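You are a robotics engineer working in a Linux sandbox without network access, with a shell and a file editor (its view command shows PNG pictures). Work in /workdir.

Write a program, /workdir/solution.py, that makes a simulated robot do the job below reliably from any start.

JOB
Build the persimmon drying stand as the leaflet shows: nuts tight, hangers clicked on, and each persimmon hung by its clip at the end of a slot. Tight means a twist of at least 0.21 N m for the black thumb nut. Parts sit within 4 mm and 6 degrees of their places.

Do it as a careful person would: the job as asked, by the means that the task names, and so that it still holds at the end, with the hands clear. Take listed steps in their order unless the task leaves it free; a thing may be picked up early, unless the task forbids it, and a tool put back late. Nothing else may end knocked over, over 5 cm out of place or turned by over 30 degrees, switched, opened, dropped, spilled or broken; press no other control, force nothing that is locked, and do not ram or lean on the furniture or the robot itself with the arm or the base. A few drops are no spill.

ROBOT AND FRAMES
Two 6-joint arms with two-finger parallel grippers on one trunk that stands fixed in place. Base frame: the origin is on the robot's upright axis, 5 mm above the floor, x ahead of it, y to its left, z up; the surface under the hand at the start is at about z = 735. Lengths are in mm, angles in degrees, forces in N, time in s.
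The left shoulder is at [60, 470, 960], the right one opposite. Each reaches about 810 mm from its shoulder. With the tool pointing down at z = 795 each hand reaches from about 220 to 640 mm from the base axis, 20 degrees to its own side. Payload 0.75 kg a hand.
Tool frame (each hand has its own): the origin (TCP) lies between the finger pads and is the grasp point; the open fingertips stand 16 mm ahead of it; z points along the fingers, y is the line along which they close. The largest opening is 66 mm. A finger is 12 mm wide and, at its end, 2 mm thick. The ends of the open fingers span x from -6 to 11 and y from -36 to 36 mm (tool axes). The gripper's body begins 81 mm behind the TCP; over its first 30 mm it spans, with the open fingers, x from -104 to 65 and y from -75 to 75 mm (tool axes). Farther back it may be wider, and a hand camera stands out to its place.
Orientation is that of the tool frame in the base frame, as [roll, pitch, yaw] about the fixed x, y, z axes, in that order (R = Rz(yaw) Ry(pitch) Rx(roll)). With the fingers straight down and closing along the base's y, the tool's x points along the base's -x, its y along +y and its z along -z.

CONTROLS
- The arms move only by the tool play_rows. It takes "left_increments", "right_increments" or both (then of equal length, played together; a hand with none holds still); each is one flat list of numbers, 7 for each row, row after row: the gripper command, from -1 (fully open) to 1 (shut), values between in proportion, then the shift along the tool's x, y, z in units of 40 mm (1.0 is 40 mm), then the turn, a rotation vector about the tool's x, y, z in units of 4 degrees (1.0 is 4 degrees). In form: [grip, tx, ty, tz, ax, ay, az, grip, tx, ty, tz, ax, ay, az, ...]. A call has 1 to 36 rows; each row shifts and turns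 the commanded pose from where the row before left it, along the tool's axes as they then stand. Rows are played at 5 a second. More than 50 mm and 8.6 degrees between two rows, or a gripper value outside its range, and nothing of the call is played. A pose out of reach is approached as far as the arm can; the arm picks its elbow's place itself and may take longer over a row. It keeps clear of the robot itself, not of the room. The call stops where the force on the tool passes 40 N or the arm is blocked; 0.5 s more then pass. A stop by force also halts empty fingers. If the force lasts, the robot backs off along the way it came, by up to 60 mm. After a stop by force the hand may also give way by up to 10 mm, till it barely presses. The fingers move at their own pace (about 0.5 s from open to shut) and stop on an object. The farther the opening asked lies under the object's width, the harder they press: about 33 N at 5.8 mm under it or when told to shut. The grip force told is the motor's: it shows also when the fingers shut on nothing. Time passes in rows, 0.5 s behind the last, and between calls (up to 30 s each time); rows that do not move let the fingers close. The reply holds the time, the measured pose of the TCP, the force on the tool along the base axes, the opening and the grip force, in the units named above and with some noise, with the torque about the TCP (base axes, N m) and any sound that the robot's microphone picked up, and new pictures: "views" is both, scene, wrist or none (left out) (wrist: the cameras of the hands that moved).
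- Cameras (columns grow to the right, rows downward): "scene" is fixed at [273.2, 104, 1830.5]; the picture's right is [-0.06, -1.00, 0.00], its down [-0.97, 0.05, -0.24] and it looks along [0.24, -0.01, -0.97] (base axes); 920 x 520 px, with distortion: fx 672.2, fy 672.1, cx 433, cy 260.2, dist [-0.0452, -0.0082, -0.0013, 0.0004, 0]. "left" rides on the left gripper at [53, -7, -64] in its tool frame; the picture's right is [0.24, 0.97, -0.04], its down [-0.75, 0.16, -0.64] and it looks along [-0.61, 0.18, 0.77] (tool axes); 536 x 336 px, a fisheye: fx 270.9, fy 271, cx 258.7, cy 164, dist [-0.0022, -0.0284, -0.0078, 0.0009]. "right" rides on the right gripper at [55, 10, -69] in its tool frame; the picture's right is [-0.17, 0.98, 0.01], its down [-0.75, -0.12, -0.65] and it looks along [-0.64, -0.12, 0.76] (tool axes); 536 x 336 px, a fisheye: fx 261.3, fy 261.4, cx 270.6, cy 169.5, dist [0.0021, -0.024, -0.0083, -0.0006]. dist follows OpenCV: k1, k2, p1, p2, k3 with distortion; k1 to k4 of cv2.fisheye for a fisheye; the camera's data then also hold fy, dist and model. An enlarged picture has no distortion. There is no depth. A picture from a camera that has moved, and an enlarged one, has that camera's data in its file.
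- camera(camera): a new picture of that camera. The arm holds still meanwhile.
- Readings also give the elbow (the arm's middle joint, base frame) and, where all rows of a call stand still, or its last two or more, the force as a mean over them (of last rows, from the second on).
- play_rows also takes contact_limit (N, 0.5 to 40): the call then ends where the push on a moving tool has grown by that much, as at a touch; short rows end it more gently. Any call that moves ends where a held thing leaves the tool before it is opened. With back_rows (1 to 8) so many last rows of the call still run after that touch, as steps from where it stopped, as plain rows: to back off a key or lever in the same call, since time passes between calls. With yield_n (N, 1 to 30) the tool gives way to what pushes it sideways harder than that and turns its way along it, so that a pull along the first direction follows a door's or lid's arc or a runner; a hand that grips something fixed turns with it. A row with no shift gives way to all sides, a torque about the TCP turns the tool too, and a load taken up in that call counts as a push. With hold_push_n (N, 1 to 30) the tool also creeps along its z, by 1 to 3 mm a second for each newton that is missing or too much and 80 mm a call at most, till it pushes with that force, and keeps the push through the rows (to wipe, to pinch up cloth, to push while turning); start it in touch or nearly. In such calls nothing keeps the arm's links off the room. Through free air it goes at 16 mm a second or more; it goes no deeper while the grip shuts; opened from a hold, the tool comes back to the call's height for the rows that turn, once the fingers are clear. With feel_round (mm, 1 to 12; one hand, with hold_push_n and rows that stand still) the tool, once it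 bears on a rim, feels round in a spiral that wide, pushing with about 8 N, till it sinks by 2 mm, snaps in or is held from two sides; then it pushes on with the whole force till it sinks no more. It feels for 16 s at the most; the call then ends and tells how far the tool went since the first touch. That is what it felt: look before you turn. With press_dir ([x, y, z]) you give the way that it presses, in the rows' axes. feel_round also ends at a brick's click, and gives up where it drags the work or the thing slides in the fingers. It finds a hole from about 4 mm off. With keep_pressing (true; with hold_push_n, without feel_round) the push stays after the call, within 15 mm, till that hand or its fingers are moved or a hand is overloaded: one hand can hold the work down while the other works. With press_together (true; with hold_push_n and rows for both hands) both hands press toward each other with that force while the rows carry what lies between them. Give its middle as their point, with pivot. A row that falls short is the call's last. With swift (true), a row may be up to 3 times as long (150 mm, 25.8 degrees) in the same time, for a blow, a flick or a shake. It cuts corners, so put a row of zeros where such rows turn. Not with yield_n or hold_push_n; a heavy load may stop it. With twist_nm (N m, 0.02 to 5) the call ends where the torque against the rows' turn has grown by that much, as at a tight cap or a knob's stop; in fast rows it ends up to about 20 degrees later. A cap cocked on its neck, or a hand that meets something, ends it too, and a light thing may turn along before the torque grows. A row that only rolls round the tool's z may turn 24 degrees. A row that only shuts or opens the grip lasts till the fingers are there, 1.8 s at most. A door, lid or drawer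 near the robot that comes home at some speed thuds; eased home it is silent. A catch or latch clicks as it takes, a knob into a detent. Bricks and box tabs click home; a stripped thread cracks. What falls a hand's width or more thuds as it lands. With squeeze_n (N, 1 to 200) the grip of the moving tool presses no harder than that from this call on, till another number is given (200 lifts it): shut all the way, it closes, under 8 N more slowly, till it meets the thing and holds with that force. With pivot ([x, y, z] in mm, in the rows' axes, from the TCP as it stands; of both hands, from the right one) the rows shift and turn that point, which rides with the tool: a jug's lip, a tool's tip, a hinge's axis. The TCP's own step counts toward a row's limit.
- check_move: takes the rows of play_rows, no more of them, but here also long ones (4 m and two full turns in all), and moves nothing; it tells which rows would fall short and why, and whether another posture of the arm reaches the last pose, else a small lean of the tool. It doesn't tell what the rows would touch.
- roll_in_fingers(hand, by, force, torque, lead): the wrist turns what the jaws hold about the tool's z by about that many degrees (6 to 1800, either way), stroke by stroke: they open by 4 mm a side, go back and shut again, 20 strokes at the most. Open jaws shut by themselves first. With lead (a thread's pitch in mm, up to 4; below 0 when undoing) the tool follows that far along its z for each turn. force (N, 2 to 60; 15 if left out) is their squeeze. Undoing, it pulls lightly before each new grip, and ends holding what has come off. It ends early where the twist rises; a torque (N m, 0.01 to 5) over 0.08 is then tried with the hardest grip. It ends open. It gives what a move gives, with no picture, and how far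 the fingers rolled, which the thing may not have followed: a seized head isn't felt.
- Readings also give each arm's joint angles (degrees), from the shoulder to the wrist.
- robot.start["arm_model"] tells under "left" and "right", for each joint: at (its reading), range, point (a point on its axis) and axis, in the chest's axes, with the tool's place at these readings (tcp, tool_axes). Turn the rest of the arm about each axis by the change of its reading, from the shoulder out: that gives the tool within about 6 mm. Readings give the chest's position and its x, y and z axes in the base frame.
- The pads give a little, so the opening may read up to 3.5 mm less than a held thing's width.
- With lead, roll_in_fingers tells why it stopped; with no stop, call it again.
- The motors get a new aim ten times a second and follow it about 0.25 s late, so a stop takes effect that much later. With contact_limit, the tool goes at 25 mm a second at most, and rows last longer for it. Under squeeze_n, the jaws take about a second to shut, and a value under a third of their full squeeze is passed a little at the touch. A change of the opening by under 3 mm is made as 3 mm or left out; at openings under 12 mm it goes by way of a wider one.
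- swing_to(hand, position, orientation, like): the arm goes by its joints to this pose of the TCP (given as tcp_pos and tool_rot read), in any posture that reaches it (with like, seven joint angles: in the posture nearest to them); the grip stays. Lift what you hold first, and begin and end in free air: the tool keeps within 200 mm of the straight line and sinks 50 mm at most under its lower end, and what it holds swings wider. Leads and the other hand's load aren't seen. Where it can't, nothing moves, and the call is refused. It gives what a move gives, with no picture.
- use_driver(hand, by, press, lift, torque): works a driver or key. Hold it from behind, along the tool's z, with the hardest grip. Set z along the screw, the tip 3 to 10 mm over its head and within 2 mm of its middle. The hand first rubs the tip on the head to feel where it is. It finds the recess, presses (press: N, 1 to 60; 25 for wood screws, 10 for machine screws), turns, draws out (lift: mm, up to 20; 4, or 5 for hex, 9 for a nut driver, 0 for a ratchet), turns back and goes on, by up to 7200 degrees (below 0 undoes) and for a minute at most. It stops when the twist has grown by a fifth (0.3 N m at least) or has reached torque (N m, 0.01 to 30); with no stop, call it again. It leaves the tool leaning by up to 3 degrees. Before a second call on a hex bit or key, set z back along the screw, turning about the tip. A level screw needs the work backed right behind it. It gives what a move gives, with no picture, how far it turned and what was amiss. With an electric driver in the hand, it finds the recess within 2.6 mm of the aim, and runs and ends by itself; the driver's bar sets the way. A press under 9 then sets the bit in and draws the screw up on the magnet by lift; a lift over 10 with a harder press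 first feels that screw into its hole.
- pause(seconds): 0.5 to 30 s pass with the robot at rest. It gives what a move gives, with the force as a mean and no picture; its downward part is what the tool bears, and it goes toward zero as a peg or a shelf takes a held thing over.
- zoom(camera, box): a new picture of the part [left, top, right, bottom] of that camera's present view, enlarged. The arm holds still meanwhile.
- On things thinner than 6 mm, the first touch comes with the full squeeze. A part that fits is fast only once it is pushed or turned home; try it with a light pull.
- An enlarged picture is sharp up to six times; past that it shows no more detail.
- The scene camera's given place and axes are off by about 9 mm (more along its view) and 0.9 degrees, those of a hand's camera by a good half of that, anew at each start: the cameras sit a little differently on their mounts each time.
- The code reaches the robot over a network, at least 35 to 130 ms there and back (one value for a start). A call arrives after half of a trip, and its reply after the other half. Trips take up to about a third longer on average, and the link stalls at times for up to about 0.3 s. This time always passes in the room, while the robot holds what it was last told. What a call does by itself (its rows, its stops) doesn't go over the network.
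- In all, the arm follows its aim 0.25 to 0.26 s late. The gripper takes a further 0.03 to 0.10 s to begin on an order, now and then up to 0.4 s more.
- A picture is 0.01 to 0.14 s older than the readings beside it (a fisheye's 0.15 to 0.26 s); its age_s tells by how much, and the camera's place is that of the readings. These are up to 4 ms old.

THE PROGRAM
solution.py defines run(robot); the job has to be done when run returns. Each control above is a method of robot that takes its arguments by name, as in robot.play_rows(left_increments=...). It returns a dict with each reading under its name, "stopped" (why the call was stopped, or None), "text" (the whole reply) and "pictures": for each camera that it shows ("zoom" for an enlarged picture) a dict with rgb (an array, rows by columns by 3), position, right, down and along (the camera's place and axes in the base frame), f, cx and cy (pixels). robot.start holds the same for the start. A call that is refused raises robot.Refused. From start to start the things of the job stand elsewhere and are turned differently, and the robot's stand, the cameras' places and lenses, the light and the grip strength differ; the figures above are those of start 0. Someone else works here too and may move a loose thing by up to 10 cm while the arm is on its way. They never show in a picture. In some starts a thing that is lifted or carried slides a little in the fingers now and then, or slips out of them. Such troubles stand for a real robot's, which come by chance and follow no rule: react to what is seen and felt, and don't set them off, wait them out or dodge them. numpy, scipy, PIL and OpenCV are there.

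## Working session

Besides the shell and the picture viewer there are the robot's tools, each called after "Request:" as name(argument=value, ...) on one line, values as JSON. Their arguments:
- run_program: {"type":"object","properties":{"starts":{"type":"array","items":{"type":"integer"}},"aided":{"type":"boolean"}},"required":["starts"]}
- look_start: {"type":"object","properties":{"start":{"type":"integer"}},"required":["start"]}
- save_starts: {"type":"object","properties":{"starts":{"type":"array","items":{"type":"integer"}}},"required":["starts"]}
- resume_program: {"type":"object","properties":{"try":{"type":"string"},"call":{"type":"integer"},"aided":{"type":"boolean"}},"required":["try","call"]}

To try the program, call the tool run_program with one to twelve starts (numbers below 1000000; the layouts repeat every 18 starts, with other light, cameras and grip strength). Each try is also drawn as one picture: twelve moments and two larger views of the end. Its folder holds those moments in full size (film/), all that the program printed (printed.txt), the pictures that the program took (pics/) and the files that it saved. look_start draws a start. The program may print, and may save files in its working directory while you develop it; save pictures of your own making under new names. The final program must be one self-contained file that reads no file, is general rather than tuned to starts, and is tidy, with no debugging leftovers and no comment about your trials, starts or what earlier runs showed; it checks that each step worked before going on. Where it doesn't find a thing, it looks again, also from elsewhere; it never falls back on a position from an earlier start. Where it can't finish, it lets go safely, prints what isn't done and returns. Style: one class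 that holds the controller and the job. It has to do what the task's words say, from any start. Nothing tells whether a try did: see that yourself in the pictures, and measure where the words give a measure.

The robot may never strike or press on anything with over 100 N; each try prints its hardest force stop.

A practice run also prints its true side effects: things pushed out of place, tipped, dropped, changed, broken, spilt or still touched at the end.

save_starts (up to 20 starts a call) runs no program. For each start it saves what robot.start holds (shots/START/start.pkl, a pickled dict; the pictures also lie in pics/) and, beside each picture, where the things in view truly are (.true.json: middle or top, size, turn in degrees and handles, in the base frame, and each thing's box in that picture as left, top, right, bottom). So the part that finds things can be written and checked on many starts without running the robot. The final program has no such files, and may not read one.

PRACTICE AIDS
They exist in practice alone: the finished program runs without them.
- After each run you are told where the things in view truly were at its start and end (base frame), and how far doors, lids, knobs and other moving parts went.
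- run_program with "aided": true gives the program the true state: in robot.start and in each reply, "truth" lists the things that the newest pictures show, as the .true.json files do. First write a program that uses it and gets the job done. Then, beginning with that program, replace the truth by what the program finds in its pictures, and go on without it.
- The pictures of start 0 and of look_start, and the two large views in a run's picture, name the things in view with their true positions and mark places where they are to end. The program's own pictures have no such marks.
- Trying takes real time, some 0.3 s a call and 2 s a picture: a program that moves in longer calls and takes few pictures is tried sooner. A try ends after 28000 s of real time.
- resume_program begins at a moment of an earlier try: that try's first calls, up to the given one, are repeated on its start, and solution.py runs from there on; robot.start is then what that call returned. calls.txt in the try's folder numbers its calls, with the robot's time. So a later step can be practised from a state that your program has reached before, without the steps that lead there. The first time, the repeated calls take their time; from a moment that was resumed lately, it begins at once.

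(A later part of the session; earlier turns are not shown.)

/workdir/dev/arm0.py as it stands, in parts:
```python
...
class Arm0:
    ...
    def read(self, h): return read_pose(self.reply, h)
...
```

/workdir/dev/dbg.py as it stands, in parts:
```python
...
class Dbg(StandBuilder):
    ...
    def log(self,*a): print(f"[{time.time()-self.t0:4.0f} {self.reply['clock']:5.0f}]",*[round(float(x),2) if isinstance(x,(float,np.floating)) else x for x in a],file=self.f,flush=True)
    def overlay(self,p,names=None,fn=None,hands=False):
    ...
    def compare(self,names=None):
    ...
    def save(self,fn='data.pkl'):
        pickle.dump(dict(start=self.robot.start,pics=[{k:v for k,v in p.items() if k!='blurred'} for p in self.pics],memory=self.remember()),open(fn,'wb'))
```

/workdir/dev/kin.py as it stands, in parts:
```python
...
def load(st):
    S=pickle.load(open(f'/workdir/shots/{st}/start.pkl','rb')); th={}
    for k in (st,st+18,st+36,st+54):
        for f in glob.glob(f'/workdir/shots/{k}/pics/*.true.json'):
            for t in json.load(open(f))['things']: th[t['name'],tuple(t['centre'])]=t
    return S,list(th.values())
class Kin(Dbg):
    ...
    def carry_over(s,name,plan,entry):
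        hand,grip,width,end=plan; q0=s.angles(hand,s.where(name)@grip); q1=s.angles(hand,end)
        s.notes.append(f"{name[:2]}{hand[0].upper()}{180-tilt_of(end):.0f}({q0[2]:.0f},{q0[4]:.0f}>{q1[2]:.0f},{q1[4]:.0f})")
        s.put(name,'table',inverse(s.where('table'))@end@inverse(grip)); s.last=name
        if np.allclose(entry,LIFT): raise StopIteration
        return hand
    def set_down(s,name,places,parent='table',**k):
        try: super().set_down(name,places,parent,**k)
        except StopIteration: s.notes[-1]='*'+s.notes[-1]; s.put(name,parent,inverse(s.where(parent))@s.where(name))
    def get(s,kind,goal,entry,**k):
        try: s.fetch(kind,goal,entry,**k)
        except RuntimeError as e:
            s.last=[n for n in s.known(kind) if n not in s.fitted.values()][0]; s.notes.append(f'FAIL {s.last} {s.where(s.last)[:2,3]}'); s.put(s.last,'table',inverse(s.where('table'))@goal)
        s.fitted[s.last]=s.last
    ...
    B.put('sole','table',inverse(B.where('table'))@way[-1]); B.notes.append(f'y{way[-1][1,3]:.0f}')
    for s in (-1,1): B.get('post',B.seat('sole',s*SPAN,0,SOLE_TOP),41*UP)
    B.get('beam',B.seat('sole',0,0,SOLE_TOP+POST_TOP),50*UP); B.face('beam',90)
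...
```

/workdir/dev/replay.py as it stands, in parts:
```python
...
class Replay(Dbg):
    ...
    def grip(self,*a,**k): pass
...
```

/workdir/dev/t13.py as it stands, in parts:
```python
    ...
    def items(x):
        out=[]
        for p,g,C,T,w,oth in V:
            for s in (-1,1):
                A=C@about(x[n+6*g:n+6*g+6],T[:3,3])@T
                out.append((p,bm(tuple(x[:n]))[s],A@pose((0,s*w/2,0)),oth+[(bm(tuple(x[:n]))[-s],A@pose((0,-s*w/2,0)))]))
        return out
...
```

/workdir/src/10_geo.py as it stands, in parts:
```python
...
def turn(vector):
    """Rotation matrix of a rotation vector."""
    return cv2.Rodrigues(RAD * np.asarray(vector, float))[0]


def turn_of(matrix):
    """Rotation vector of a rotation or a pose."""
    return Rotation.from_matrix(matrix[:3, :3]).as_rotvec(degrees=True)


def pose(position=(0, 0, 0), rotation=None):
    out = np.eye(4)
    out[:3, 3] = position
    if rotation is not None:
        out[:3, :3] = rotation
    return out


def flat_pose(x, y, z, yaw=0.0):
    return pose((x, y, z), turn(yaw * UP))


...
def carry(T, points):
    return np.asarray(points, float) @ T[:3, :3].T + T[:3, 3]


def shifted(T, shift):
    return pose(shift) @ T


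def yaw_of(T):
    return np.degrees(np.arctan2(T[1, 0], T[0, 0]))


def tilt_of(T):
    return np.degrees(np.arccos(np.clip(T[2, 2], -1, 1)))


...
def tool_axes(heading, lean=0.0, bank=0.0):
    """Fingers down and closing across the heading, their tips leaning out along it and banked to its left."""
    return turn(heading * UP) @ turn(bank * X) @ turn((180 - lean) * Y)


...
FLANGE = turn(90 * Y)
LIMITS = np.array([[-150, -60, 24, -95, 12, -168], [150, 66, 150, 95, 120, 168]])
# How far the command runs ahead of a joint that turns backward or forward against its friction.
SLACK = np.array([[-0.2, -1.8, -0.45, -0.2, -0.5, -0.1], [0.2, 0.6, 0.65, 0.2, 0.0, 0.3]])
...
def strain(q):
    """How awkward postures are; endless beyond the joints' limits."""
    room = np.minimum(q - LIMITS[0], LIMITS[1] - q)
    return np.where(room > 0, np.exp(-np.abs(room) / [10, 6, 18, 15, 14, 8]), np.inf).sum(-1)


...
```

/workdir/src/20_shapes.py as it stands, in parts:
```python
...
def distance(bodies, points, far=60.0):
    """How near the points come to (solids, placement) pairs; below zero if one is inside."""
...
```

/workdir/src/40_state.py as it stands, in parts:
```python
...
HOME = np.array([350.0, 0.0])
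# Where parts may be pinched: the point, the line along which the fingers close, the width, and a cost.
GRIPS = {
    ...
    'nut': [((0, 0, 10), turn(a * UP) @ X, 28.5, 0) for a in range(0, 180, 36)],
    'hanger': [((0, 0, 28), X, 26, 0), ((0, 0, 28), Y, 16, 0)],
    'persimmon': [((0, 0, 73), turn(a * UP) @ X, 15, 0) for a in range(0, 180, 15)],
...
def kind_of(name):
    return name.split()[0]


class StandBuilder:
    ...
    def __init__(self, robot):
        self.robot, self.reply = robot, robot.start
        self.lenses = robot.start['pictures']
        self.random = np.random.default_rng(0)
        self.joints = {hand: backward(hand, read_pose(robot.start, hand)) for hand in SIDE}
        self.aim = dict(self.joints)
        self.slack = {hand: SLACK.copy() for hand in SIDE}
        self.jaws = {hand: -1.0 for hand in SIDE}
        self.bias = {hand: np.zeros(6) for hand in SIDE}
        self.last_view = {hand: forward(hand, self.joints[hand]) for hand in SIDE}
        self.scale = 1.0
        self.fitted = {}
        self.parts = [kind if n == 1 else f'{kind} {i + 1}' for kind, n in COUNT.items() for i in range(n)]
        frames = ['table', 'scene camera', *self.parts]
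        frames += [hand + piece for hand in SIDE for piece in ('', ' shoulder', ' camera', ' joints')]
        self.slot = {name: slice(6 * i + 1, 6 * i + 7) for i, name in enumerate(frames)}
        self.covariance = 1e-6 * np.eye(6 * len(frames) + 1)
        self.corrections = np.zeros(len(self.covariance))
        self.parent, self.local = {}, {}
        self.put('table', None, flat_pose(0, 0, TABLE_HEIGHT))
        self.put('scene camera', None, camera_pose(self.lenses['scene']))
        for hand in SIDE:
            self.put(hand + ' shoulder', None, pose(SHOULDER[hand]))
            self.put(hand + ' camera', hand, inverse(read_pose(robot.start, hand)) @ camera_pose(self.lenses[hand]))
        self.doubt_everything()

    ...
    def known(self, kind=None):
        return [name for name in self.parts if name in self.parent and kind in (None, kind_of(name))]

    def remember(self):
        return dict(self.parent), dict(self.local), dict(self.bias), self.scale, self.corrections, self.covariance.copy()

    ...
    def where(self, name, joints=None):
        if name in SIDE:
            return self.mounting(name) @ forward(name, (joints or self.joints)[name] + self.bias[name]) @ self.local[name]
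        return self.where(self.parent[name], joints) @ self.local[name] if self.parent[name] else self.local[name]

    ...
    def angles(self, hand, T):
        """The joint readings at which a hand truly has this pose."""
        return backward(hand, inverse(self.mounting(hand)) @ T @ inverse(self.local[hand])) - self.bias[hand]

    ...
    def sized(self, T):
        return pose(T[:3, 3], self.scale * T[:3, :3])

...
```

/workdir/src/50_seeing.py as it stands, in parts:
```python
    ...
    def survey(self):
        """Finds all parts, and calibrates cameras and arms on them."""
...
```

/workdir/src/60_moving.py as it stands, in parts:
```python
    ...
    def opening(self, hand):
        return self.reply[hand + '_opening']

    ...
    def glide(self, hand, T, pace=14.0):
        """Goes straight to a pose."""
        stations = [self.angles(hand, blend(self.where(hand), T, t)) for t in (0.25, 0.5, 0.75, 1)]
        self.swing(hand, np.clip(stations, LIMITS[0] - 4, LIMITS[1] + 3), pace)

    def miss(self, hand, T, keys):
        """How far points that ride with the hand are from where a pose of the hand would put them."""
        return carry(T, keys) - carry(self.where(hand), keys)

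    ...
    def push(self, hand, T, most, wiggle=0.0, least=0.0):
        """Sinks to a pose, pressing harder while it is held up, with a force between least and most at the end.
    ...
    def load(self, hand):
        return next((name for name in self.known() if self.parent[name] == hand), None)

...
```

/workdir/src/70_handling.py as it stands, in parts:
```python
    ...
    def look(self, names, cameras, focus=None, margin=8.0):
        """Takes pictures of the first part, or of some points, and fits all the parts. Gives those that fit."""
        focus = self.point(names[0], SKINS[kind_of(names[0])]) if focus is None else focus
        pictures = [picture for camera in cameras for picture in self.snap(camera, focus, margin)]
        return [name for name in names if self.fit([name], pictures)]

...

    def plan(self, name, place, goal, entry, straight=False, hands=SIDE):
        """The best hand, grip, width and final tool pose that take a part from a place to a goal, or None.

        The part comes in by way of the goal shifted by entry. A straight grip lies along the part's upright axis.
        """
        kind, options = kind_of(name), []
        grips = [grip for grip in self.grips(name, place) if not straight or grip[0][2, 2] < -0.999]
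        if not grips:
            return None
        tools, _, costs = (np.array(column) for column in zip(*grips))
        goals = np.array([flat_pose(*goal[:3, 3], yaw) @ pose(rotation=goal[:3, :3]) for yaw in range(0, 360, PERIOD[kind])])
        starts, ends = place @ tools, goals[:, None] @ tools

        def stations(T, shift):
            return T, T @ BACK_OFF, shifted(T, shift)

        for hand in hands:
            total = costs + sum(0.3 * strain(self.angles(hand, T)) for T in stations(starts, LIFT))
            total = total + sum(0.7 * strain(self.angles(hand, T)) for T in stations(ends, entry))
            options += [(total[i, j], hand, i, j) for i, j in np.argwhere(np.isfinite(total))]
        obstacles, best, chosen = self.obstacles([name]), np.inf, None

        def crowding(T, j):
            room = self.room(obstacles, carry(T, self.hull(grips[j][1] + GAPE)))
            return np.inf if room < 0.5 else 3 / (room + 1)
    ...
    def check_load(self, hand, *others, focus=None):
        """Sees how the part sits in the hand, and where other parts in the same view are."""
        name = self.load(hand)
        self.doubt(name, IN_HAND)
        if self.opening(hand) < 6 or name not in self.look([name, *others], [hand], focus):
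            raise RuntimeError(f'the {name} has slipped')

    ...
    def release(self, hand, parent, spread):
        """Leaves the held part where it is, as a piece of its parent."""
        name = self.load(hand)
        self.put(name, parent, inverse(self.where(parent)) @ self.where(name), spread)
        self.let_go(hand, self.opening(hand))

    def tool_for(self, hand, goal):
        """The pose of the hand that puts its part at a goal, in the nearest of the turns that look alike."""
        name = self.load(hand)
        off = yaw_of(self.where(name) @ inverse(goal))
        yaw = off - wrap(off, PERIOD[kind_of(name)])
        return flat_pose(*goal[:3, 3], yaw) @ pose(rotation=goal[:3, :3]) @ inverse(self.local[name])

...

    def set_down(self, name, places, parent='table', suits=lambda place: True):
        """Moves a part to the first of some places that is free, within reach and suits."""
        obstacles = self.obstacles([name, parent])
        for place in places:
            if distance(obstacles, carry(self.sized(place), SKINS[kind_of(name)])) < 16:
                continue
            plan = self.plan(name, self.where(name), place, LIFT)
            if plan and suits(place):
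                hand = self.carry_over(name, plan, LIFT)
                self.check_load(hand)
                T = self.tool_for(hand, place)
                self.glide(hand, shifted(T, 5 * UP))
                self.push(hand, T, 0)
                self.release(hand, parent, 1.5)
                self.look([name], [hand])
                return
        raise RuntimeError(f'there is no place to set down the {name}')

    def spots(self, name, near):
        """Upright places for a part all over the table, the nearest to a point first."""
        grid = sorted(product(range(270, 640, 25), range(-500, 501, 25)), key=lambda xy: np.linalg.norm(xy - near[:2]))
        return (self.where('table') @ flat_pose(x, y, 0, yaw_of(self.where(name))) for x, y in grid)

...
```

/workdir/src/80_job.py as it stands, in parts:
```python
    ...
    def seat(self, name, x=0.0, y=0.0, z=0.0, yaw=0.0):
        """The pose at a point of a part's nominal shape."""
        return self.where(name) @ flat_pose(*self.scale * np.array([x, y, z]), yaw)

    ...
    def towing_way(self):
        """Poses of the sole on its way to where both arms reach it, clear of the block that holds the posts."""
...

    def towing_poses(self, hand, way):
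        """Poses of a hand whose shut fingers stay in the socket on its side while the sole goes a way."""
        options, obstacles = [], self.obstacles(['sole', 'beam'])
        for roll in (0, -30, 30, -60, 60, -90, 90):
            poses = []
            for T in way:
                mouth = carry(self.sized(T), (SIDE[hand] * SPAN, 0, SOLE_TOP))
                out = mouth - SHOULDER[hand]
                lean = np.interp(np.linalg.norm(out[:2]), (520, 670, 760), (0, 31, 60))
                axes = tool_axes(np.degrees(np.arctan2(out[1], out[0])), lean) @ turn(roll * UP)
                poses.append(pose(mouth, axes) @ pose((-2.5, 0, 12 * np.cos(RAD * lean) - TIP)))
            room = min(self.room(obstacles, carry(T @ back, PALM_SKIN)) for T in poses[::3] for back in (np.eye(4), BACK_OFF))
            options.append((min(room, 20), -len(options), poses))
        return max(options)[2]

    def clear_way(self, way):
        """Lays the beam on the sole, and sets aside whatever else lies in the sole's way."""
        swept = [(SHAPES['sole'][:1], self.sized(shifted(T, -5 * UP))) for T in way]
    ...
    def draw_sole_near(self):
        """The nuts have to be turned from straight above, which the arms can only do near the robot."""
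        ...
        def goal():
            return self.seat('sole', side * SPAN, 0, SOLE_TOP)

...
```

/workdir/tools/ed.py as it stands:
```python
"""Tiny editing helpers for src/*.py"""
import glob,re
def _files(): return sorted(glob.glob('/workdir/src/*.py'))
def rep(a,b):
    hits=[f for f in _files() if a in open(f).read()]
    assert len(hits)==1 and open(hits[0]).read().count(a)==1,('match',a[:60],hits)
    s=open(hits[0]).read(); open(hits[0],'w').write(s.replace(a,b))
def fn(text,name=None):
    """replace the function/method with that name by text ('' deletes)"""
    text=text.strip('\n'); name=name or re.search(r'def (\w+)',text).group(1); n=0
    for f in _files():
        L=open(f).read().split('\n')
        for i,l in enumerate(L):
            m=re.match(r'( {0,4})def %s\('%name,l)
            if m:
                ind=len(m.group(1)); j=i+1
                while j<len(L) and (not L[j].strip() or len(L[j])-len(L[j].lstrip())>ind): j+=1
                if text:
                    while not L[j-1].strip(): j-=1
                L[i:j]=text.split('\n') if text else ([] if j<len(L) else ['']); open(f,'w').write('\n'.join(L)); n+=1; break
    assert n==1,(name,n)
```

```bash
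cd /workdir; python3 - <<'E'
import sys; sys.path.insert(0,'tools')
from ed import *
rep("[150, 66, 150, 95, 120, 168]","[150, 68, 150, 95, 120, 168]")
rep("np.clip(stations, LIMITS[0] - 4, LIMITS[1] + 3)","np.clip(stations, *STOPS)")
rep("# How far the command runs ahead","STOPS = np.array([[-170, -100, 8, -170, 5, -174], [170, 69.4, 170, 170, 125, 174]])\n# How far the command runs ahead")
rep("""    'hanger': [((0, 0, 28), X, 26, 0), ((0, 0, 28), Y, 16, 0)],""","""    'hanger': [((0, 0, 28), X, 26, 0), ((0, 0, 28), Y, 16, 0)] + [((x, 0, 15), Y, 28, MAKESHIFT) for x in (-52, -32, 32, 52)],""")
rep("# Where parts may be pinched","MAKESHIFT = 5.0  # the cost of a grip that only serves to bring a part nearer\n# Where parts may be pinched")
fn('''
    def towing_poses(self, hand, way):
        """Poses of a hand whose shut fingers stay in the socket on its side while the sole goes a way."""
        options, obstacles, hull = [], self.obstacles(['sole', 'beam']), self.hull(0)
        for roll, skew, least in product(range(-90, 91, 30), (0, -20, 20), (0, 20, 35)):
            poses = []
            for T in way:
                mouth = carry(self.sized(T), (SIDE[hand] * SPAN, 0, SOLE_TOP))
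                out = mouth - SHOULDER[hand]
                lean = np.interp(np.linalg.norm(out[:2]), (520, 670, 760), (least, 31 + least / 3, 60))
                axes = tool_axes(np.degrees(np.arctan2(out[1], out[0])) + skew, lean) @ turn(roll * UP)
                poses.append(pose(mouth, axes) @ pose((-2.5, 0, 12 * np.cos(RAD * lean) - TIP)))
            room = min(self.room(obstacles, carry(T, hull[hull[:, 2] < -20])) for T in (poses[0] @ BACK_OFF, *poses[::2]))
            cost = strain(self.angles(hand, np.array(poses))).max() + abs(roll) / 90 + abs(skew) / 40 + least / 20
            options.append((cost - min(room, 20) / 2, len(options), poses))
        return min(options)[2]
''')
fn('''
    def within_reach(self, kind, goal, entry, straight=False):
        """A loose part of a kind, and the plan that takes it to a goal. It is set down nearer if need be."""
        loose = sorted((name for name in self.known(kind) if name not in self.fitted.values()),
                       key=lambda name: np.linalg.norm(self.where(name)[:2, 3] - HOME))
        if not loose:
            raise RuntimeError(f'no {kind} is to be seen')

        def good_plan(name, place):
            return self.plan(name, place, goal, entry, straight, MAKESHIFT)

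        for name in loose:
            if plan := good_plan(name, self.where(name)):
                return name, plan
        name = loose[0]
        self.set_down(name, self.spots(name, (self.where(name) + goal)[:3, 3] / 2), suits=lambda place: good_plan(name, place))
        if plan := good_plan(name, self.where(name)):
            return name, plan
        raise RuntimeError(f'the {name} cannot be brought to its place')

    def fetch(self, kind, goal, entry, straight=False):
        """Brings a loose part of a kind to the goal shifted by entry. Gives the hand that holds it."""
        return self.carry_over(*self.within_reach(kind, goal, entry, straight), entry)
''','fetch')
rep("def plan(self, name, place, goal, entry, straight=False, hands=SIDE):","def plan(self, name, place, goal, entry, straight=False, dearest=np.inf):")
rep("if not straight or grip[0][2, 2] < -0.999]","if grip[2] < dearest and (not straight or grip[0][2, 2] < -0.999)]")
rep("for hand in hands:","for hand in SIDE:")
rep("""            plan = self.plan(name, self.where(name), place, LIFT)
            if plan and suits(place):""","""            if plan := suits(place) and self.plan(name, self.where(name), place, LIFT):""")
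s=open('dev/kin.py').read()
s=s.replace("th[t['name'],tuple(t['centre'])]=t","\n                if all(np.linalg.norm(np.subtract(t['centre'],o['centre']))>15 for o in th.values()): th[len(th)]=t")
s=s.replace("    for s in (-1,1): B.get('post'","    B.within_reach('nut',B.seat('sole',SPAN,0,SOLE_TOP+POST_TOP+BEAM_TOP),30*UP,True)\n    for s in (-1,1): B.get('post'")
open('dev/kin.py','w').write(s)
E
cd dev; (timeout 500 python3 kin.py 0 1 2 3 4 5 6 7 8 >/tmp/o1 2>&1 & timeout 500 python3 kin.py 9 10 11 12 13 14 15 16 17 >/tmp/o2 2>&1; wait); cat /tmp/o1 /tmp/o2 | sed 's/\(\*\?[a-z][a-z][LR][0-9]*\)([^)]*)/\1/g'
```

```text
0 7 *nuR5 *haR15 *peL15 *beL15 tow4/0.2/29 tow22/0.4/21 y0 *nuR20 poR10 poR35 beR15 nuR0 nuL0 haR30 haR15 haR20 peL35 peL20 peL15 peL20 peL10 peL10
1 7 *nuR15 *nuR15 *beL30 tow19/0.3/21 tow27/0.5/7 y0 *nuR30 poR10 poR35 beL15 nuR0 nuL0 haR25 haR15 haR20 peL30 peL20 peL15 peL20 peL10 peL15
2 7 *nuR20 *beL20 tow19/0.3/30 tow31/0.7/30 y0 *nuR30 poR20 poR35 beL15 nuR0 nuL0 haR25 haR15 haR20 peL30 peL20 peL20 peL20 peL15 peL5
3 7 *peL5 *peL10 *beR25 tow43/1.1/24 tow10/0.2/30 y0 *nuR30 poR5 poR35 beR15 nuR0 nuL0 haR25 haR15 haR10 peL30 peL20 peL10 peL20 peL35 peL30
4 8 *peL10 *peL0 *peL15 *beR30 tow23/0.4/21 tow19/0.3/24 y0 *nuR30 poR20 poR40 beL15 nuR0 nuL0 haR20 haR15 *haR35 haR10 peL30 peL20 peL15 peL20 peL15 peL5
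5 7 *nuR15 *nuR15 *peL20 *peL5 *beR30 tow23/0.4/21 tow12/0.2/19 y0 *nuR20 poR5 poR35 beR15 nuR0 nuL0 haR30 haR15 haR15 peL30 peL20 peL15 peL20 peL10 peL15
6 7 *nuR15 *haR15 *beL15 tow6/0.2/30 tow25/0.4/24 y0 *nuR35 poR5 poR35 beR15 nuR0 nuL0 haR25 haR10 haR20 peL30 peL20 peL15 peL20 peL20 peL20
7 7 *nuR15 *peL25 *peL5 *peL15 *beR30 tow22/0.4/30 tow15/0.3/5 y30 *nuR25 poR0 poR45 beL10 nuR0 nuL0 haR30 haR15 haR20 peL25 peL15 peL15 peL20 peL10 peL10
8 7 *nuR10 *peL10 *beL30 tow15/0.2/24 tow42/1.2/15 y0 *nuR30 poR5 poR35 beL15 nuR0 nuL0 haR25 haR15 haR30 peL30 peL20 peL15 peL20 peL10 peL15
Traceback (most recent call last):
  File "/workdir/dev/kin.py", line 42, in <module>
    B.within_reach('nut',B.seat('sole',SPAN,0,SOLE_TOP+POST_TOP+BEAM_TOP),30*UP,True)
    ~~~~~~~~~~~~~~^^^^^^^^^^^^^^^^^^^^^^^^^^^^^^^^^^^^^^^^^^^^^^^^^^^^^^^^^^^^^^^^^^^
  File "core.py", line 1109, in within_reach
    self.set_down(name, self.spots(name, (self.where(name) + goal)[:3, 3] / 2), suits=lambda place: good_plan(name, place))
    ~~~~~~~~~~~~~^^^^^^^^^^^^^^^^^^^^^^^^^^^^^^^^^^^^^^^^^^^^^^^^^^^^^^^^^^^^^^^^^^^^^^^^^^^^^^^^^^^^^^^^^^^^^^^^^^^^^^^^^^
  File "/workdir/dev/kin.py", line 27, in set_down
    try: super().set_down(name,places,parent,**k)
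         ~~~~~~~~~~~~~~~~^^^^^^^^^^^^^^^^^^^^^^^^
  File "core.py", line 1088, in set_down
    raise RuntimeError(f'there is no place to set down the {name}')
RuntimeError: there is no place to set down the nut 1
```

```bash
cd /workdir; python3 - <<'E'
import sys; sys.path.insert(0,'tools')
from ed import *
fn('''
    def set_down(self, name, places, parent='table', suits=lambda place: True):
        """Moves a part to the first of some places that is free, within reach and suits. Tells if there was one."""
        obstacles = self.obstacles([name, parent])
        for place in places:
            if distance(obstacles, carry(self.sized(place), SKINS[kind_of(name)])) < 16:
                continue
            if plan := suits(place) and self.plan(name, self.where(name), place, LIFT):
                hand = self.carry_over(name, plan, LIFT)
                self.check_load(hand)
                T = self.tool_for(hand, place)
                self.glide(hand, shifted(T, 5 * UP))
                self.push(hand, T, 0)
                self.release(hand, parent, 1.5)
                self.look([name], [hand])
                return True
        return False
''')
rep("""        self.set_down(name, self.spots(name, (self.where(name) + goal)[:3, 3] / 2), suits=lambda place: good_plan(name, place))
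""","""        spots = self.spots(name, (self.where(name) + goal)[:3, 3] / 2)
        if not self.set_down(name, spots, suits=lambda place: good_plan(name, place)):
            self.set_down(name, [self.seat('sole', x, 0, SOLE_TOP) for x in (0, -30, 30)], 'sole')
            self.set_down(name, spots, suits=lambda place: good_plan(name, place))
""")
rep("return (self.where('table') @ flat_pose(x, y, 0, yaw_of(self.where(name))) for x, y in grid)","return [self.where('table') @ flat_pose(x, y, 0, yaw_of(self.where(name))) for x, y in grid]")
s=open('dev/kin.py').read()
s=s.replace("try: super().set_down","try: return super().set_down").replace("@s.where(name))\n","@s.where(name)); return True\n")
open('dev/kin.py','w').write(s)
E
cd dev; (timeout 500 python3 kin.py 9 10 11 12 >/tmp/o1 2>&1 & timeout 500 python3 kin.py 13 14 15 16 17 >/tmp/o2 2>&1; wait); cat /tmp/o1 /tmp/o2 | sed 's/\(\*\?[a-z][a-z][LR][0-9]*\)([^)]*)/\1/g'
```

```text
9 16 *peL15 *peL20 *beL30 tow16/0.3/21 tow29/0.6/1 y30 *nuR15 *nuL20 poR10 poR45 beL10 nuR0 nuL0 haR30 haR20 haR35 peL30 peL20 peL10 peL15 peL10 peL10
10 7 *nuR15 *peL10 *beL30 tow13/0.2/30 tow23/0.4/29 y0 *nuR20 poR20 poR40 beL15 nuR0 nuL0 haR25 haR15 haR25 peL30 peL20 peL10 peL20 peL15 peL5
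11 17 *nuR20 *peL30 *peL10 *peL10 *beR25 tow32/0.6/21 tow10/0.2/13 y0 *nuR15 *nuL15 poR5 poR35 beL15 nuR0 nuL0 haR30 haR15 haR10 peL35 peL20 peL20 peL20 peL10 peL25
12 6 *haR15 *beL35 tow21/0.3/30 tow33/0.8/-5 y30 *nuR30 poR10 poR40 beL10 nuR0 nuL0 haR30 haR15 haR10 peL25 peL15 peL10 peL20 peL15 peL0
13 6 *peL10 *beL25 tow9/0.2/27 tow31/0.7/6 y30 *nuR20 poR5 poR45 beL10 nuR0 nuL0 haR35 haR20 haR20 peL25 peL20 peL10 peL25 peL10 peL10
14 7 *nuR10 *nuR10 *peL10 *peL20 *beL5 tow0/0.2/30 tow45/0.9/7 y30 *nuR30 poR20 poR45 beL10 nuR0 nuL0 haR30 haR20 haR20 peL30 peL20 peL10 peL15 peL10 peL10
15 8 *nuR5 *nuR10 *peL15 *beL20 tow15/0.3/21 tow36/1.0/29 y0 *nuR30 poR10 poR30 beL15 nuR0 nuL0 haR25 haR15 haR45 peL30 peL20 peL20 peL20 peL10 peL10
16 6 *nuR15 *peL10 *beR30 tow21/0.3/23 tow14/0.2/18 y0 *nuR25 poR5 poR35 beR15 nuR0 nuL0 haR25 haR15 haR10 peL30 peL20 peL15 peL25 peL10 peL15
17 7 *nuR0 *nuR15 *peL20 *beL20 tow10/0.2/22 tow40/1.1/5 y0 *nuR30 poR15 poR35 beR15 nuR0 nuL0 haR25 haR15 haR25 peL35 peL20 peL15 peL20 peL10 peL5
```

```bash
cd /workdir; cat tools/mont.py | head -30; python3 - <<'E'
from PIL import Image
ims=[Image.open(f'/workdir/shots/{k}/pics/000_scene.png').crop((150,80,800,480)) for k in (12,9,7,14)]
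W=Image.new('RGB',(1300,800))
for i,m in enumerate(ims): W.paste(m,((i%2)*650,(i//2)*400))
W.save('tmp/a.jpg',quality=85)
E
```

```text
import sys
from PIL import Image, ImageDraw
out, cols, w = sys.argv[1], int(sys.argv[2]), int(sys.argv[3])
fs = sys.argv[4:]
ims = [Image.open(f).convert('RGB') for f in fs]
h = max(int(i.height*w/i.width) for i in ims)
rows = (len(ims)+cols-1)//cols
M = Image.new('RGB', (cols*w, rows*h))
for k, (i, f) in enumerate(zip(ims, fs)):
    j = i.resize((w, int(i.height*w/i.width)), Image.LANCZOS)
    ImageDraw.Draw(j).text((3, 3), f.split('/')[-1], fill=(255, 255, 0))
    M.paste(j, ((k % cols)*w, (k//cols)*h))
M.save(out, quality=92)
```

View /workdir/tmp/a.jpg

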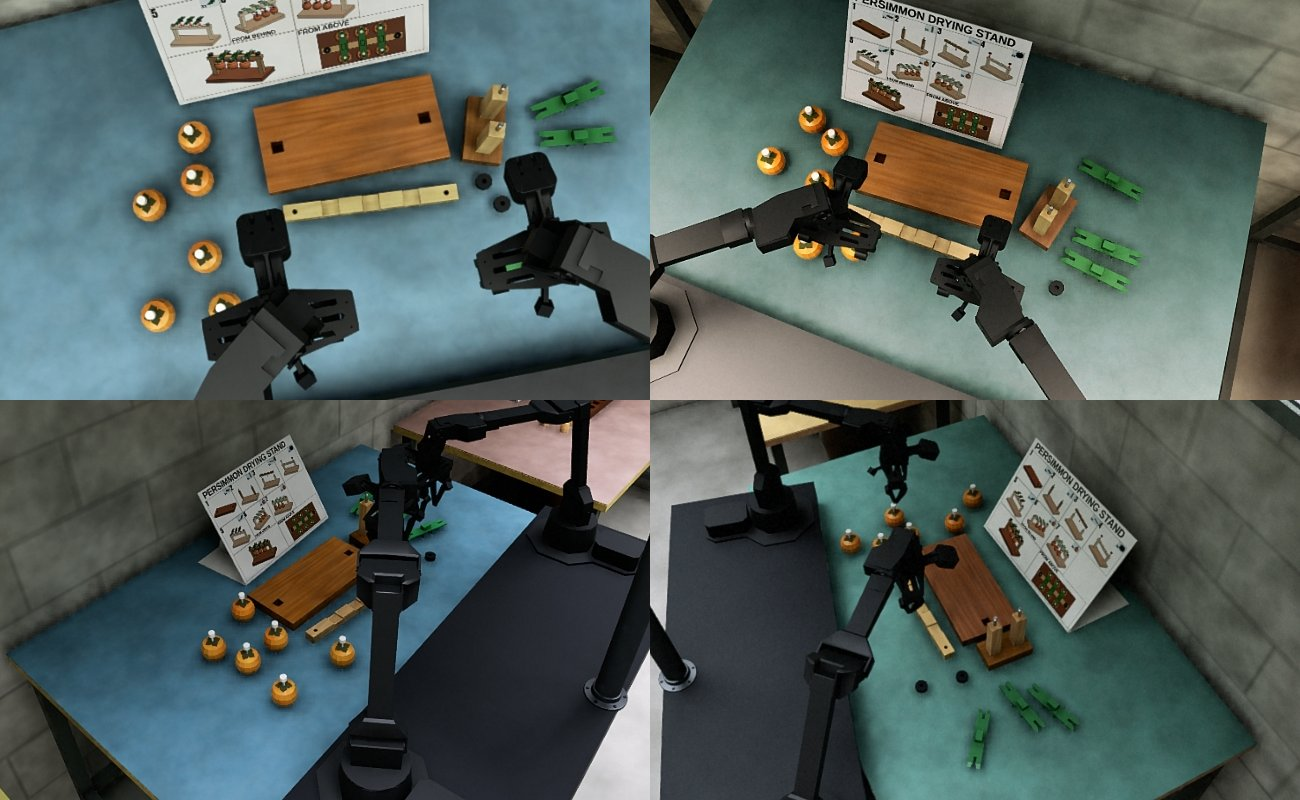

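```bash
cd /workdir; python3 - <<'E'
import sys; sys.path.insert(0,'tools')
from ed import *
rep("for roll, skew, least in product(range(-90, 91, 30), (0, -20, 20), (0, 20, 35)):","for roll, skew, extra in product(range(-90, 91, 30), range(-45, 46, 15), (-6, 0, 12, 24)):")
rep("(520, 670, 760), (least, 31 + least / 3, 60))","(520, 670, 760), (extra, 31 + extra, 60))")
rep("+ least / 20","+ abs(extra) / 20")
rep("for T in (poses[0] @ BACK_OFF, *poses[::2]))","for T in (poses[0] @ BACK_OFF, *poses[::3]))")
E
cd dev; (timeout 500 python3 kin.py 9 12 1 >/tmp/o1 2>&1 & timeout 500 python3 kin.py 13 14 17 7 >/tmp/o2 2>&1; wait); cat /tmp/o1 /tmp/o2 | sed 's/\(\*\?[a-z][a-z][LR][0-9]*\)([^)]*)/\1/g' | cut -c1-100; cd ..; tail -5 runs/011_start0/calls.txt | cut -c1-150; ls runs/011_start0
```

```text
9 20 *peL15 *peL20 *beL30 tow16/0.3/21 tow41/0.9/16 y30 *nuR15 *nuL20 poR10 poR45 beL10 nuR0 nuL0 ha
12 11 *haR15 *beL35 tow21/0.3/30 tow55/1.3/8 y30 *nuR30 poR10 poR40 beL10 nuR0 nuL0 haR30 haR15 haR1
1 11 *nuR15 *nuR15 *beL30 tow19/0.3/21 tow39/0.7/24 y0 *nuR30 poR10 poR35 beL15 nuR0 nuL0 haR25 haR1
13 11 *peL10 *beL25 tow9/0.2/27 tow43/1.1/24 y30 *nuR20 poR5 poR45 beL10 nuR0 nuL0 haR35 haR20 haR20
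14 11 *nuR10 *nuR10 *peL10 *peL20 *beL5 tow0/0.2/30 tow57/1.2/10 y30 *nuR30 poR20 poR45 beL10 nuR0 n
17 11 *nuR0 *nuR15 *peL20 *beL20 tow10/0.2/22 tow48/1.2/15 y0 *nuR30 poR15 poR35 beR15 nuR0 nuL0 haR
7 12 *nuR15 *peL25 *peL5 *peL15 *beR30 tow22/0.4/30 tow15/0.3/15 y30 *nuR25 poR0 poR45 beL10 nuR0 nu
43 88.3 s play_rows
44 88.4 s zoom
45 92.6 s play_rows
46 92.7 s zoom
47 97.3 s play_rows
calls.txt
data.pkl
film
film.png
log.txt
pics
printed.txt
solution.py
```

```bash
cd /workdir; cat > dev/drive.py <<'E'
"""Runs steps with checkpoints, for resume_program."""
from dbg import *
import traceback
class Proxy:
    def __init__(s,robot,n=0): s._r=robot; s.n=n; s.start=robot.start; s.Refused=robot.Refused; s.B=None
    def __getattr__(s,k):
        f=getattr(s._r,k)
        def g(**a):
            s.n+=1; r=f(**a)
            if r.get('truth') and k in('zoom','camera'): s.B.truth=r['truth']
            return r
        return g
def rr(v,n=1): return '['+' '.join(f'{x:.{n}f}' for x in np.ravel(v))+']'
class Drv(Dbg):
    trace=False
    def ck(s,tag):
        pickle.dump({k:v for k,v in s.__dict__.items() if k not in('robot','f','pics','t0')}|dict(n=s.robot.n),open(f'ck_{tag}.pkl','wb')); s.log('CK',tag,s.robot.n)
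    def look(s,names,cameras,*a,**k):
        s.keep=True; s.pics=[]; before=s.remember(); r=super().look(names,cameras,*a,**k)
        for p in s.pics: s.overlay(p,[n for n in names if n in s.parent],f"ov_{p['id']:03d}.jpg")
        if s.pics: pickle.dump((before,names,[{k:v for k,v in p.items() if k!='blurred'} for p in s.pics]),open(f"lk_{s.pics[0]['id']:03d}.pkl",'wb'))
        s.log('look',*[f"{n} d{rr((s.local[n]-before[1][n])[:3,3])}{gap(s.local[n],before[1][n])[1]:.1f}"+''.join(' e'+rr(e) for _,e in s.compare([n])) for n in r])
        return r
    def play(s,aims,**k):
        super().play(aims,**k)
        if s.trace:
            for h in aims: s.log('   ',h[0],rr(s.where(h)[:3,3]),'lag',rr(s.aim[h]-s.joints[h],2),'F',rr(s.reply[h+'_force'],0),'o',s.opening(h),s.reply.get('sound') or '')
    def settle(s,hand,T,keys=(PAD,),**k):
        n=s.robot.n; m=s.miss(hand,T,keys); super().settle(hand,T,keys,**k); s.log('settle',s.robot.n-n,rr(m),rr(s.miss(hand,T,keys)),gap(T,s.where(hand))[1])
    def creep(s,hand,T,keys,**k):
        n=s.robot.n; super().creep(hand,T,keys,**k); s.log('creep',s.robot.n-n,rr(s.miss(hand,T,keys)),gap(T,s.where(hand))[1])
    def push(s,hand,T,*a,**k):
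        n=s.robot.n; t=s.trace; s.trace=s.tracepush; r=super().push(hand,T,*a,**k); s.trace=t; s.log('push',s.robot.n-n,r,rr(s.miss(hand,T,[PAD]))); return r
    tracepush=False
    def pick(s,name,hand,grip,width):
        s.log('PICK',name,hand,'lean',round(180-tilt_of(grip)),'w',width); super().pick(name,hand,grip,width); s.log('held',s.opening(hand),rr((s.local[name]@grip)[:3,3]),rr(turn_of(s.local[name]@grip)))
def session(robot,steps,resume=None):
    P=Proxy(robot)
    if resume:
        d=pickle.load(open('/workdir/runs/%s/ck_%s.pkl'%resume,'rb')); P.n=d.pop('n'); B=Drv.__new__(Drv); B.__dict__.update(d)
        B.robot=P; B.f=open('log.txt','w'); B.t0=time.time(); B.pics=[]
    else: B=Drv(P)
    P.B=B
    try: steps(B)
    except Exception: B.log(traceback.format_exc(limit=-3))
    B.ck('end')
E
cat > tools/ov <<'E'
#!/bin/bash
# ov RUN cols width id...
r=$(ls -d /workdir/runs/$1* | head -1); c=$2; w=$3; shift 3; fs=""; for i in "$@"; do fs="$fs $r/ov_$(printf %03d $i).jpg"; done; python3 /workdir/tools/mont.py /workdir/tmp/a.jpg $c $w $fs
E
chmod +x tools/ov
cat > solution.py <<'E'
import sys; sys.path.insert(0,'/workdir/dev')
from drive import *
def steps(B):
    B.quiet=1; tr=B.truth; B.survey(); B.quiet=0; B.truth=tr
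    B.log('scale',B.scale,'table',B.where('table')[2,3],[n for n in B.parts if n not in B.parent],np.median([e for n,e in B.compare() if e is not None],0)); B.ck('survey')
    B.tracepush=True
    B.clear_way(B.towing_way()); B.ck('clear')
    B.draw_sole_near(); B.ck('tow')
def run(robot): session(robot,steps)
E
```

```text
(no output)
```

Request:
run_program(starts=[0], aided=true)

```text
start 0: the program ran to its end; ended at 191 s after 101 calls; force stops 0; side effects: ps fruit broken; picture: runs/012_start0/film.png
truly, at the start (base frame, mm): drying stand sole middle [538.0, 56.0, 749.0], turned -84.0 degrees; notched beam middle [398.0, 50.0, 747.0], turned -79.0 degrees; stand post middle [573.0, -191.0, 823.0], turned 97.0 degrees; stand post middle [639.0, -182.0, 823.0], turned -85.0 degrees; peeled persimmon middle [311.0, 169.0, 775.0], turned -62.0 degrees; peeled persimmon middle [465.0, 280.0, 775.0], turned -94.0 degrees; peeled persimmon middle [555.0, 303.0, 775.0], turned -99.0 degrees; peeled persimmon middle [331.0, 339.0, 775.0], turned -117.0 degrees; peeled persimmon middle [441.0, 408.0, 775.0], turned -70.0 degrees; peeled persimmon middle [609.0, 424.0, 775.0], turned -100.0 degrees; black thumb nut middle [454.0, -174.0, 744.0], turned -118.0 degrees; black thumb nut middle [499.0, -218.0, 744.0], turned -41.0 degrees; green fruit hanger middle [366.0, -255.0, 753.0], turned 0.0 degrees; green fruit hanger middle [557.0, -324.0, 753.0], turned 21.0 degrees; green fruit hanger middle [666.0, -331.0, 753.0], turned -20.0 degrees
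truly, at the end (base frame, mm): drying stand sole middle [538.0, 56.0, 749.0], turned -84.0 degrees; notched beam middle [398.0, 50.0, 747.0], turned -79.0 degrees; stand post middle [573.0, -191.0, 823.0], turned 97.0 degrees; stand post middle [639.0, -182.0, 823.0], turned -85.0 degrees; peeled persimmon middle [311.0, 169.0, 775.0], turned -62.0 degrees; peeled persimmon middle [465.0, 280.0, 775.0], turned -94.0 degrees; peeled persimmon middle [555.0, 303.0, 775.0], turned -99.0 degrees; peeled persimmon middle [331.0, 339.0, 775.0], turned -117.0 degrees; peeled persimmon middle [441.0, 408.0, 775.0], turned -70.0 degrees; peeled persimmon middle [609.0, 424.0, 775.0], turned -100.0 degrees; black thumb nut middle [440.0, -223.0, 744.0], turned -16.0 degrees; black thumb nut middle [499.0, -218.0, 744.0], turned -41.0 degrees; green fruit hanger middle [365.0, -297.0, 753.0], turned -1.0 degrees; green fruit hanger middle [557.0, -324.0, 753.0], turned 21.0 degrees; green fruit hanger middle [666.0, -331.0, 753.0], turned -20.0 degrees
```

```bash
cd /workdir; cat runs/012*/log.txt | cut -c1-200
```

```text
[  86    96] scale 1.05 table 735.93 [] [ 3.91 -2.57  0.74 -0.13  0.12]
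[  86    96] CK survey 47
[  87    96] PICK nut 1 right lean 5 w 30.04
nut 1@27r:0.77 [  94   114] look nut 1 d[0.3 -0.7 0.0]0.7 e[3.1 -3.4 0.7 -0.5 0.2]
[  98   123] settle 7 [0.8 -1.6 -3.8] [-0.0 -0.2 -0.0] 0.33
nut 1@28r:0.74 [ 101   127] look nut 1 d[-1.6 -0.5 0.9]2.7 e[3.2 -4.3 0.1 -0.4 3.1]
[ 101   127] held 30.0 [-0.6 -0.3 0.9] [0.6 -2.6 0.0]
nut 1@29r:0.74 [ 109   137] look nut 1 d[-0.2 -0.1 0.1]0.6 e[3.4 -2.7 0.1 -0.1 3.7]
[ 111   140]     r [444.1 -224.2 765.0] lag [-0.05 0.76 -0.20 -0.74 0.04 0.36] F [-6 -4 2] o 30.0 
[ 111   141]     r [444.1 -224.1 765.0] lag [-0.02 0.42 0.12 -0.57 0.04 0.44] F [-4 -4 1] o 30.0 
[ 111   141] push 2 5.42 [1.2 -0.4 -5.4]
nut 1@30r:0.79 [ 114   145] look nut 1 d[-0.1 0.0 -3.4]1.9 e[3.6 -1.7 2.1 3.3 1.2]
[ 114   145] PICK hanger 1 right lean 15 w 27.41
hanger 1@31r:0.78 [ 117   150] look hanger 1 d[0.2 -0.1 0.0]0.1 e[3.1 -2.2 0.0 -0.7 0.1]
[ 119   154] settle 2 [-1.4 -2.1 -5.3] [0.6 0.0 -0.2] 0.42
hanger 1@32r:0.82 [ 122   158] look hanger 1 d[-0.3 0.3 0.2]0.1 e[3.0 -1.4 -0.7 0.0 0.4]
[ 122   158] held 26.2 [-1.5 0.4 0.5] [0.5 0.3 0.0]
hanger 1@33r:0.81 [ 124   161] look hanger 1 d[-0.0 -0.0 0.0]0.0 e[3.7 -1.9 -0.1 -0.3 0.5]
[ 126   164]     r [373.7 -298.8 780.3] lag [-0.32 0.60 0.44 -1.05 -0.09 0.50] F [1 -0 2] o 26.2 
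[ 127   165]     r [373.7 -299.1 778.8] lag [-0.27 0.59 0.49 -1.05 -0.24 0.64] F [0 1 3] o 26.2 
[ 127   165]     r [373.7 -299.8 777.0] lag [-0.19 0.52 0.52 -1.00 -0.33 0.60] F [-1 1 4] o 26.2 
[ 128   166]     r [373.7 -299.8 777.0] lag [-0.19 0.77 0.53 -0.97 -0.59 0.55] F [-2 -1 8] o 26.2 
[ 128   167]     r [373.8 -299.8 777.0] lag [-0.23 0.55 0.51 -0.59 -0.07 0.22] F [0 0 8] o 26.2 
[ 128   167] push 5 0.08 [0.9 -0.7 -0.1]
hanger 1@34r:0.77 [ 131   171] look hanger 1 d[-0.0 0.1 -0.0]1.5 e[3.5 -2.0 -0.2 0.2 1.1]
[ 131   171] PICK persimmon 1 left lean 15 w 15.81
persimmon 1@35l:0.86 [ 136   181] look persimmon 1 d[-0.0 0.8 0.2]0.3 e[3.7 -0.2 0.8 0.0 0.2]
[ 138   186] settle 3 [-0.4 0.5 -4.1] [-0.1 0.2 0.5] 0.24
[ 141   191] Traceback (most recent call last):
  File "core.py", line 1069, in carry_over
    self.pick(name, hand, grip, width)
    ~~~~~~~~~^^^^^^^^^^^^^^^^^^^^^^^^^
  File "/workdir/dev/drive.py", line 36, in pick
    s.log('PICK',name,hand,'lean',round(180-tilt_of(grip)),'w',width); super().pick(name,hand,grip,width); s.log('held',s.opening(hand),rr((s.local[name]@grip)[:3,3]),rr(turn_of(s.local[name]@grip)))
                                                                       ~~~~~~~~~~~~^^^^^^^^^^^^^^^^^^^^^^
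  File "core.py", line 1036, in pick
    raise RuntimeError(f'the fingers did not close on the {name}')
RuntimeError: the fingers did not close on the persimmon 1

[ 141   191] CK end 101
```

```bash
cd /workdir; tail -12 runs/012*/calls.txt; ls runs/012*/film; cat runs/012*/printed.txt | tail; tools/ov 012 4 400 27 28 29 30 31 32 34 35
```

```text
90 171.0 s zoom
91 175.4 s play_rows
92 176.8 s play_rows
93 180.7 s play_rows
94 180.8 s zoom
95 183.3 s play_rows
96 184.1 s play_rows
97 184.9 s play_rows
98 185.7 s play_rows
99 187.1 s play_rows
100 188.9 s play_rows
101 191.4 s play_rows
00_0s.png
01_26s.png
02_41s.png
03_54s.png
04_69s.png
05_82s.png
06_108s.png
07_121s.png
08_145s.png
09_161s.png
10_181s.png
11_191s.png
```

View /workdir/tmp/a.jpg

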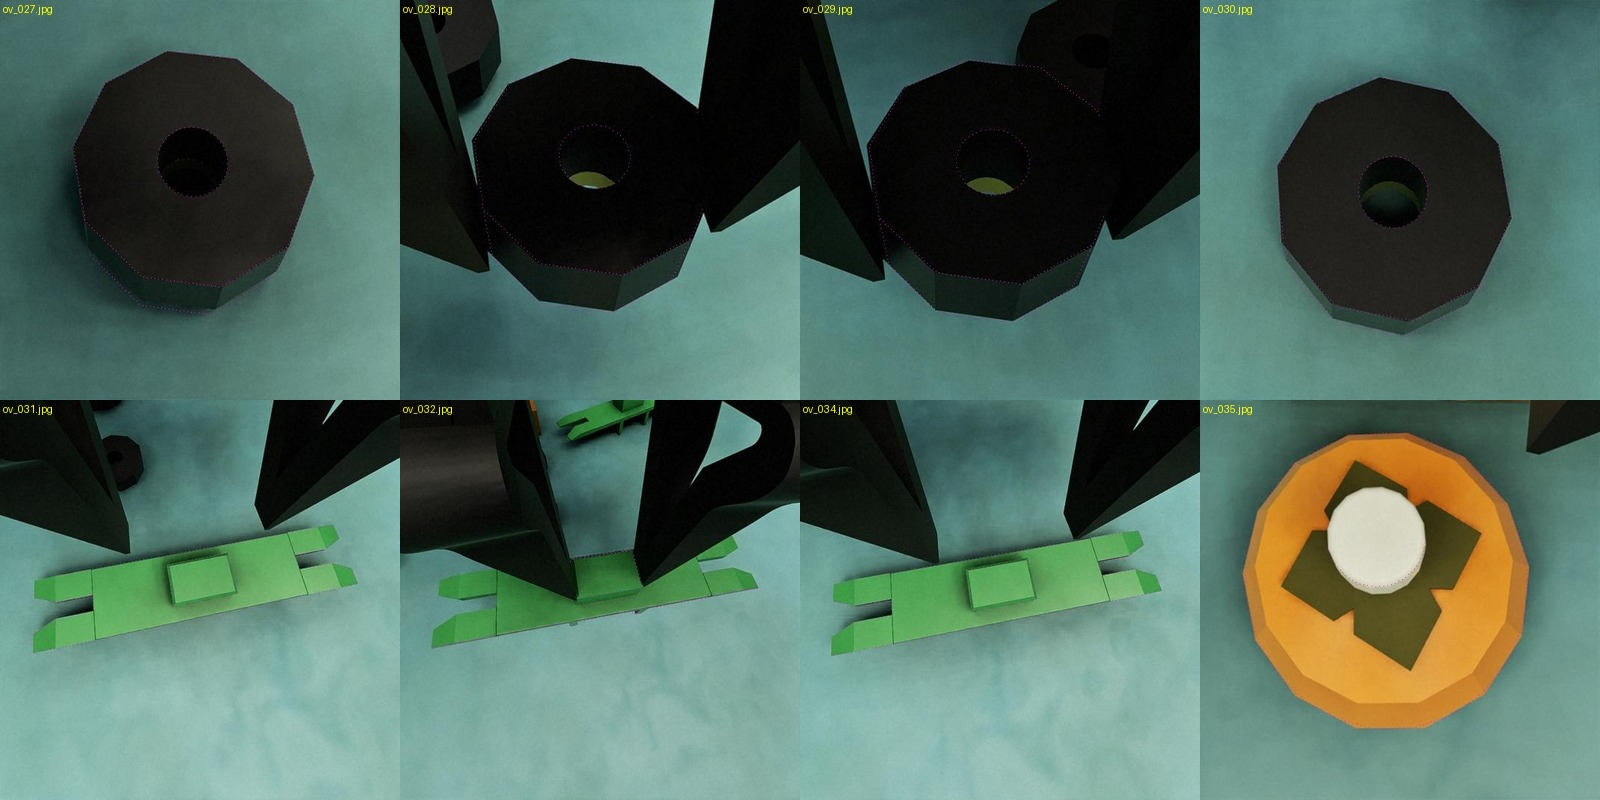

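```bash
cd /workdir; cat > solution.py <<'E'
def run(robot):
    f=open('log.txt','w')
    print(robot.start['text'],file=f)
    robot.zoom(camera='left',box=[150,80,330,260])
    r=robot.play_rows(left_increments=[1,0,0,0,0,0,0]*8,squeeze_n=4); print(r['text'],file=f)
    robot.zoom(camera='left',box=[150,80,330,260])
    r=robot.play_rows(left_increments=[1,0,0,-.2,0,0,0]*5+[1,0,0,0,0,0,0]*3); print(r['text'],file=f)
    robot.zoom(camera='left',box=[150,80,330,260])
E
```

```text
(no output)
```

Request:
resume_program(try="012_start0", call=98)

```text
start 0: the program ran to its end; ended at 192 s after 5 calls; force stops 0; side effects: ps fruit is still touched; picture: runs/013_start0/film.png
truly, at the start (base frame, mm): drying stand sole middle [538.0, 56.0, 749.0], turned -84.0 degrees; notched beam middle [398.0, 50.0, 747.0], turned -79.0 degrees; stand post middle [573.0, -191.0, 823.0], turned 97.0 degrees; stand post middle [639.0, -182.0, 823.0], turned -85.0 degrees; peeled persimmon middle [311.0, 169.0, 775.0], turned -62.0 degrees; peeled persimmon middle [465.0, 280.0, 775.0], turned -94.0 degrees; peeled persimmon middle [555.0, 303.0, 775.0], turned -99.0 degrees; peeled persimmon middle [331.0, 339.0, 775.0], turned -117.0 degrees; peeled persimmon middle [441.0, 408.0, 775.0], turned -70.0 degrees; peeled persimmon middle [609.0, 424.0, 775.0], turned -100.0 degrees; black thumb nut middle [454.0, -174.0, 744.0], turned -118.0 degrees; black thumb nut middle [499.0, -218.0, 744.0], turned -41.0 degrees; green fruit hanger middle [366.0, -255.0, 753.0], turned 0.0 degrees; green fruit hanger middle [557.0, -324.0, 753.0], turned 21.0 degrees; green fruit hanger middle [666.0, -331.0, 753.0], turned -20.0 degrees
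truly, at the end (base frame, mm): drying stand sole middle [538.0, 56.0, 749.0], turned -84.0 degrees; notched beam middle [398.0, 50.0, 747.0], turned -79.0 degrees; stand post middle [573.0, -191.0, 823.0], turned 97.0 degrees; stand post middle [639.0, -182.0, 823.0], turned -85.0 degrees; peeled persimmon middle [315.0, 170.0, 799.0], turned -62.0 degrees; peeled persimmon middle [465.0, 280.0, 775.0], turned -94.0 degrees; peeled persimmon middle [555.0, 303.0, 775.0], turned -99.0 degrees; peeled persimmon middle [331.0, 339.0, 775.0], turned -117.0 degrees; peeled persimmon middle [441.0, 408.0, 775.0], turned -70.0 degrees; peeled persimmon middle [609.0, 424.0, 775.0], turned -100.0 degrees; black thumb nut middle [440.0, -223.0, 744.0], turned -16.0 degrees; black thumb nut middle [499.0, -218.0, 744.0], turned -41.0 degrees; green fruit hanger middle [365.0, -297.0, 753.0], turned -1.0 degrees; green fruit hanger middle [557.0, -324.0, 753.0], turned 21.0 degrees; green fruit hanger middle [666.0, -331.0, 753.0], turned -20.0 degrees
```

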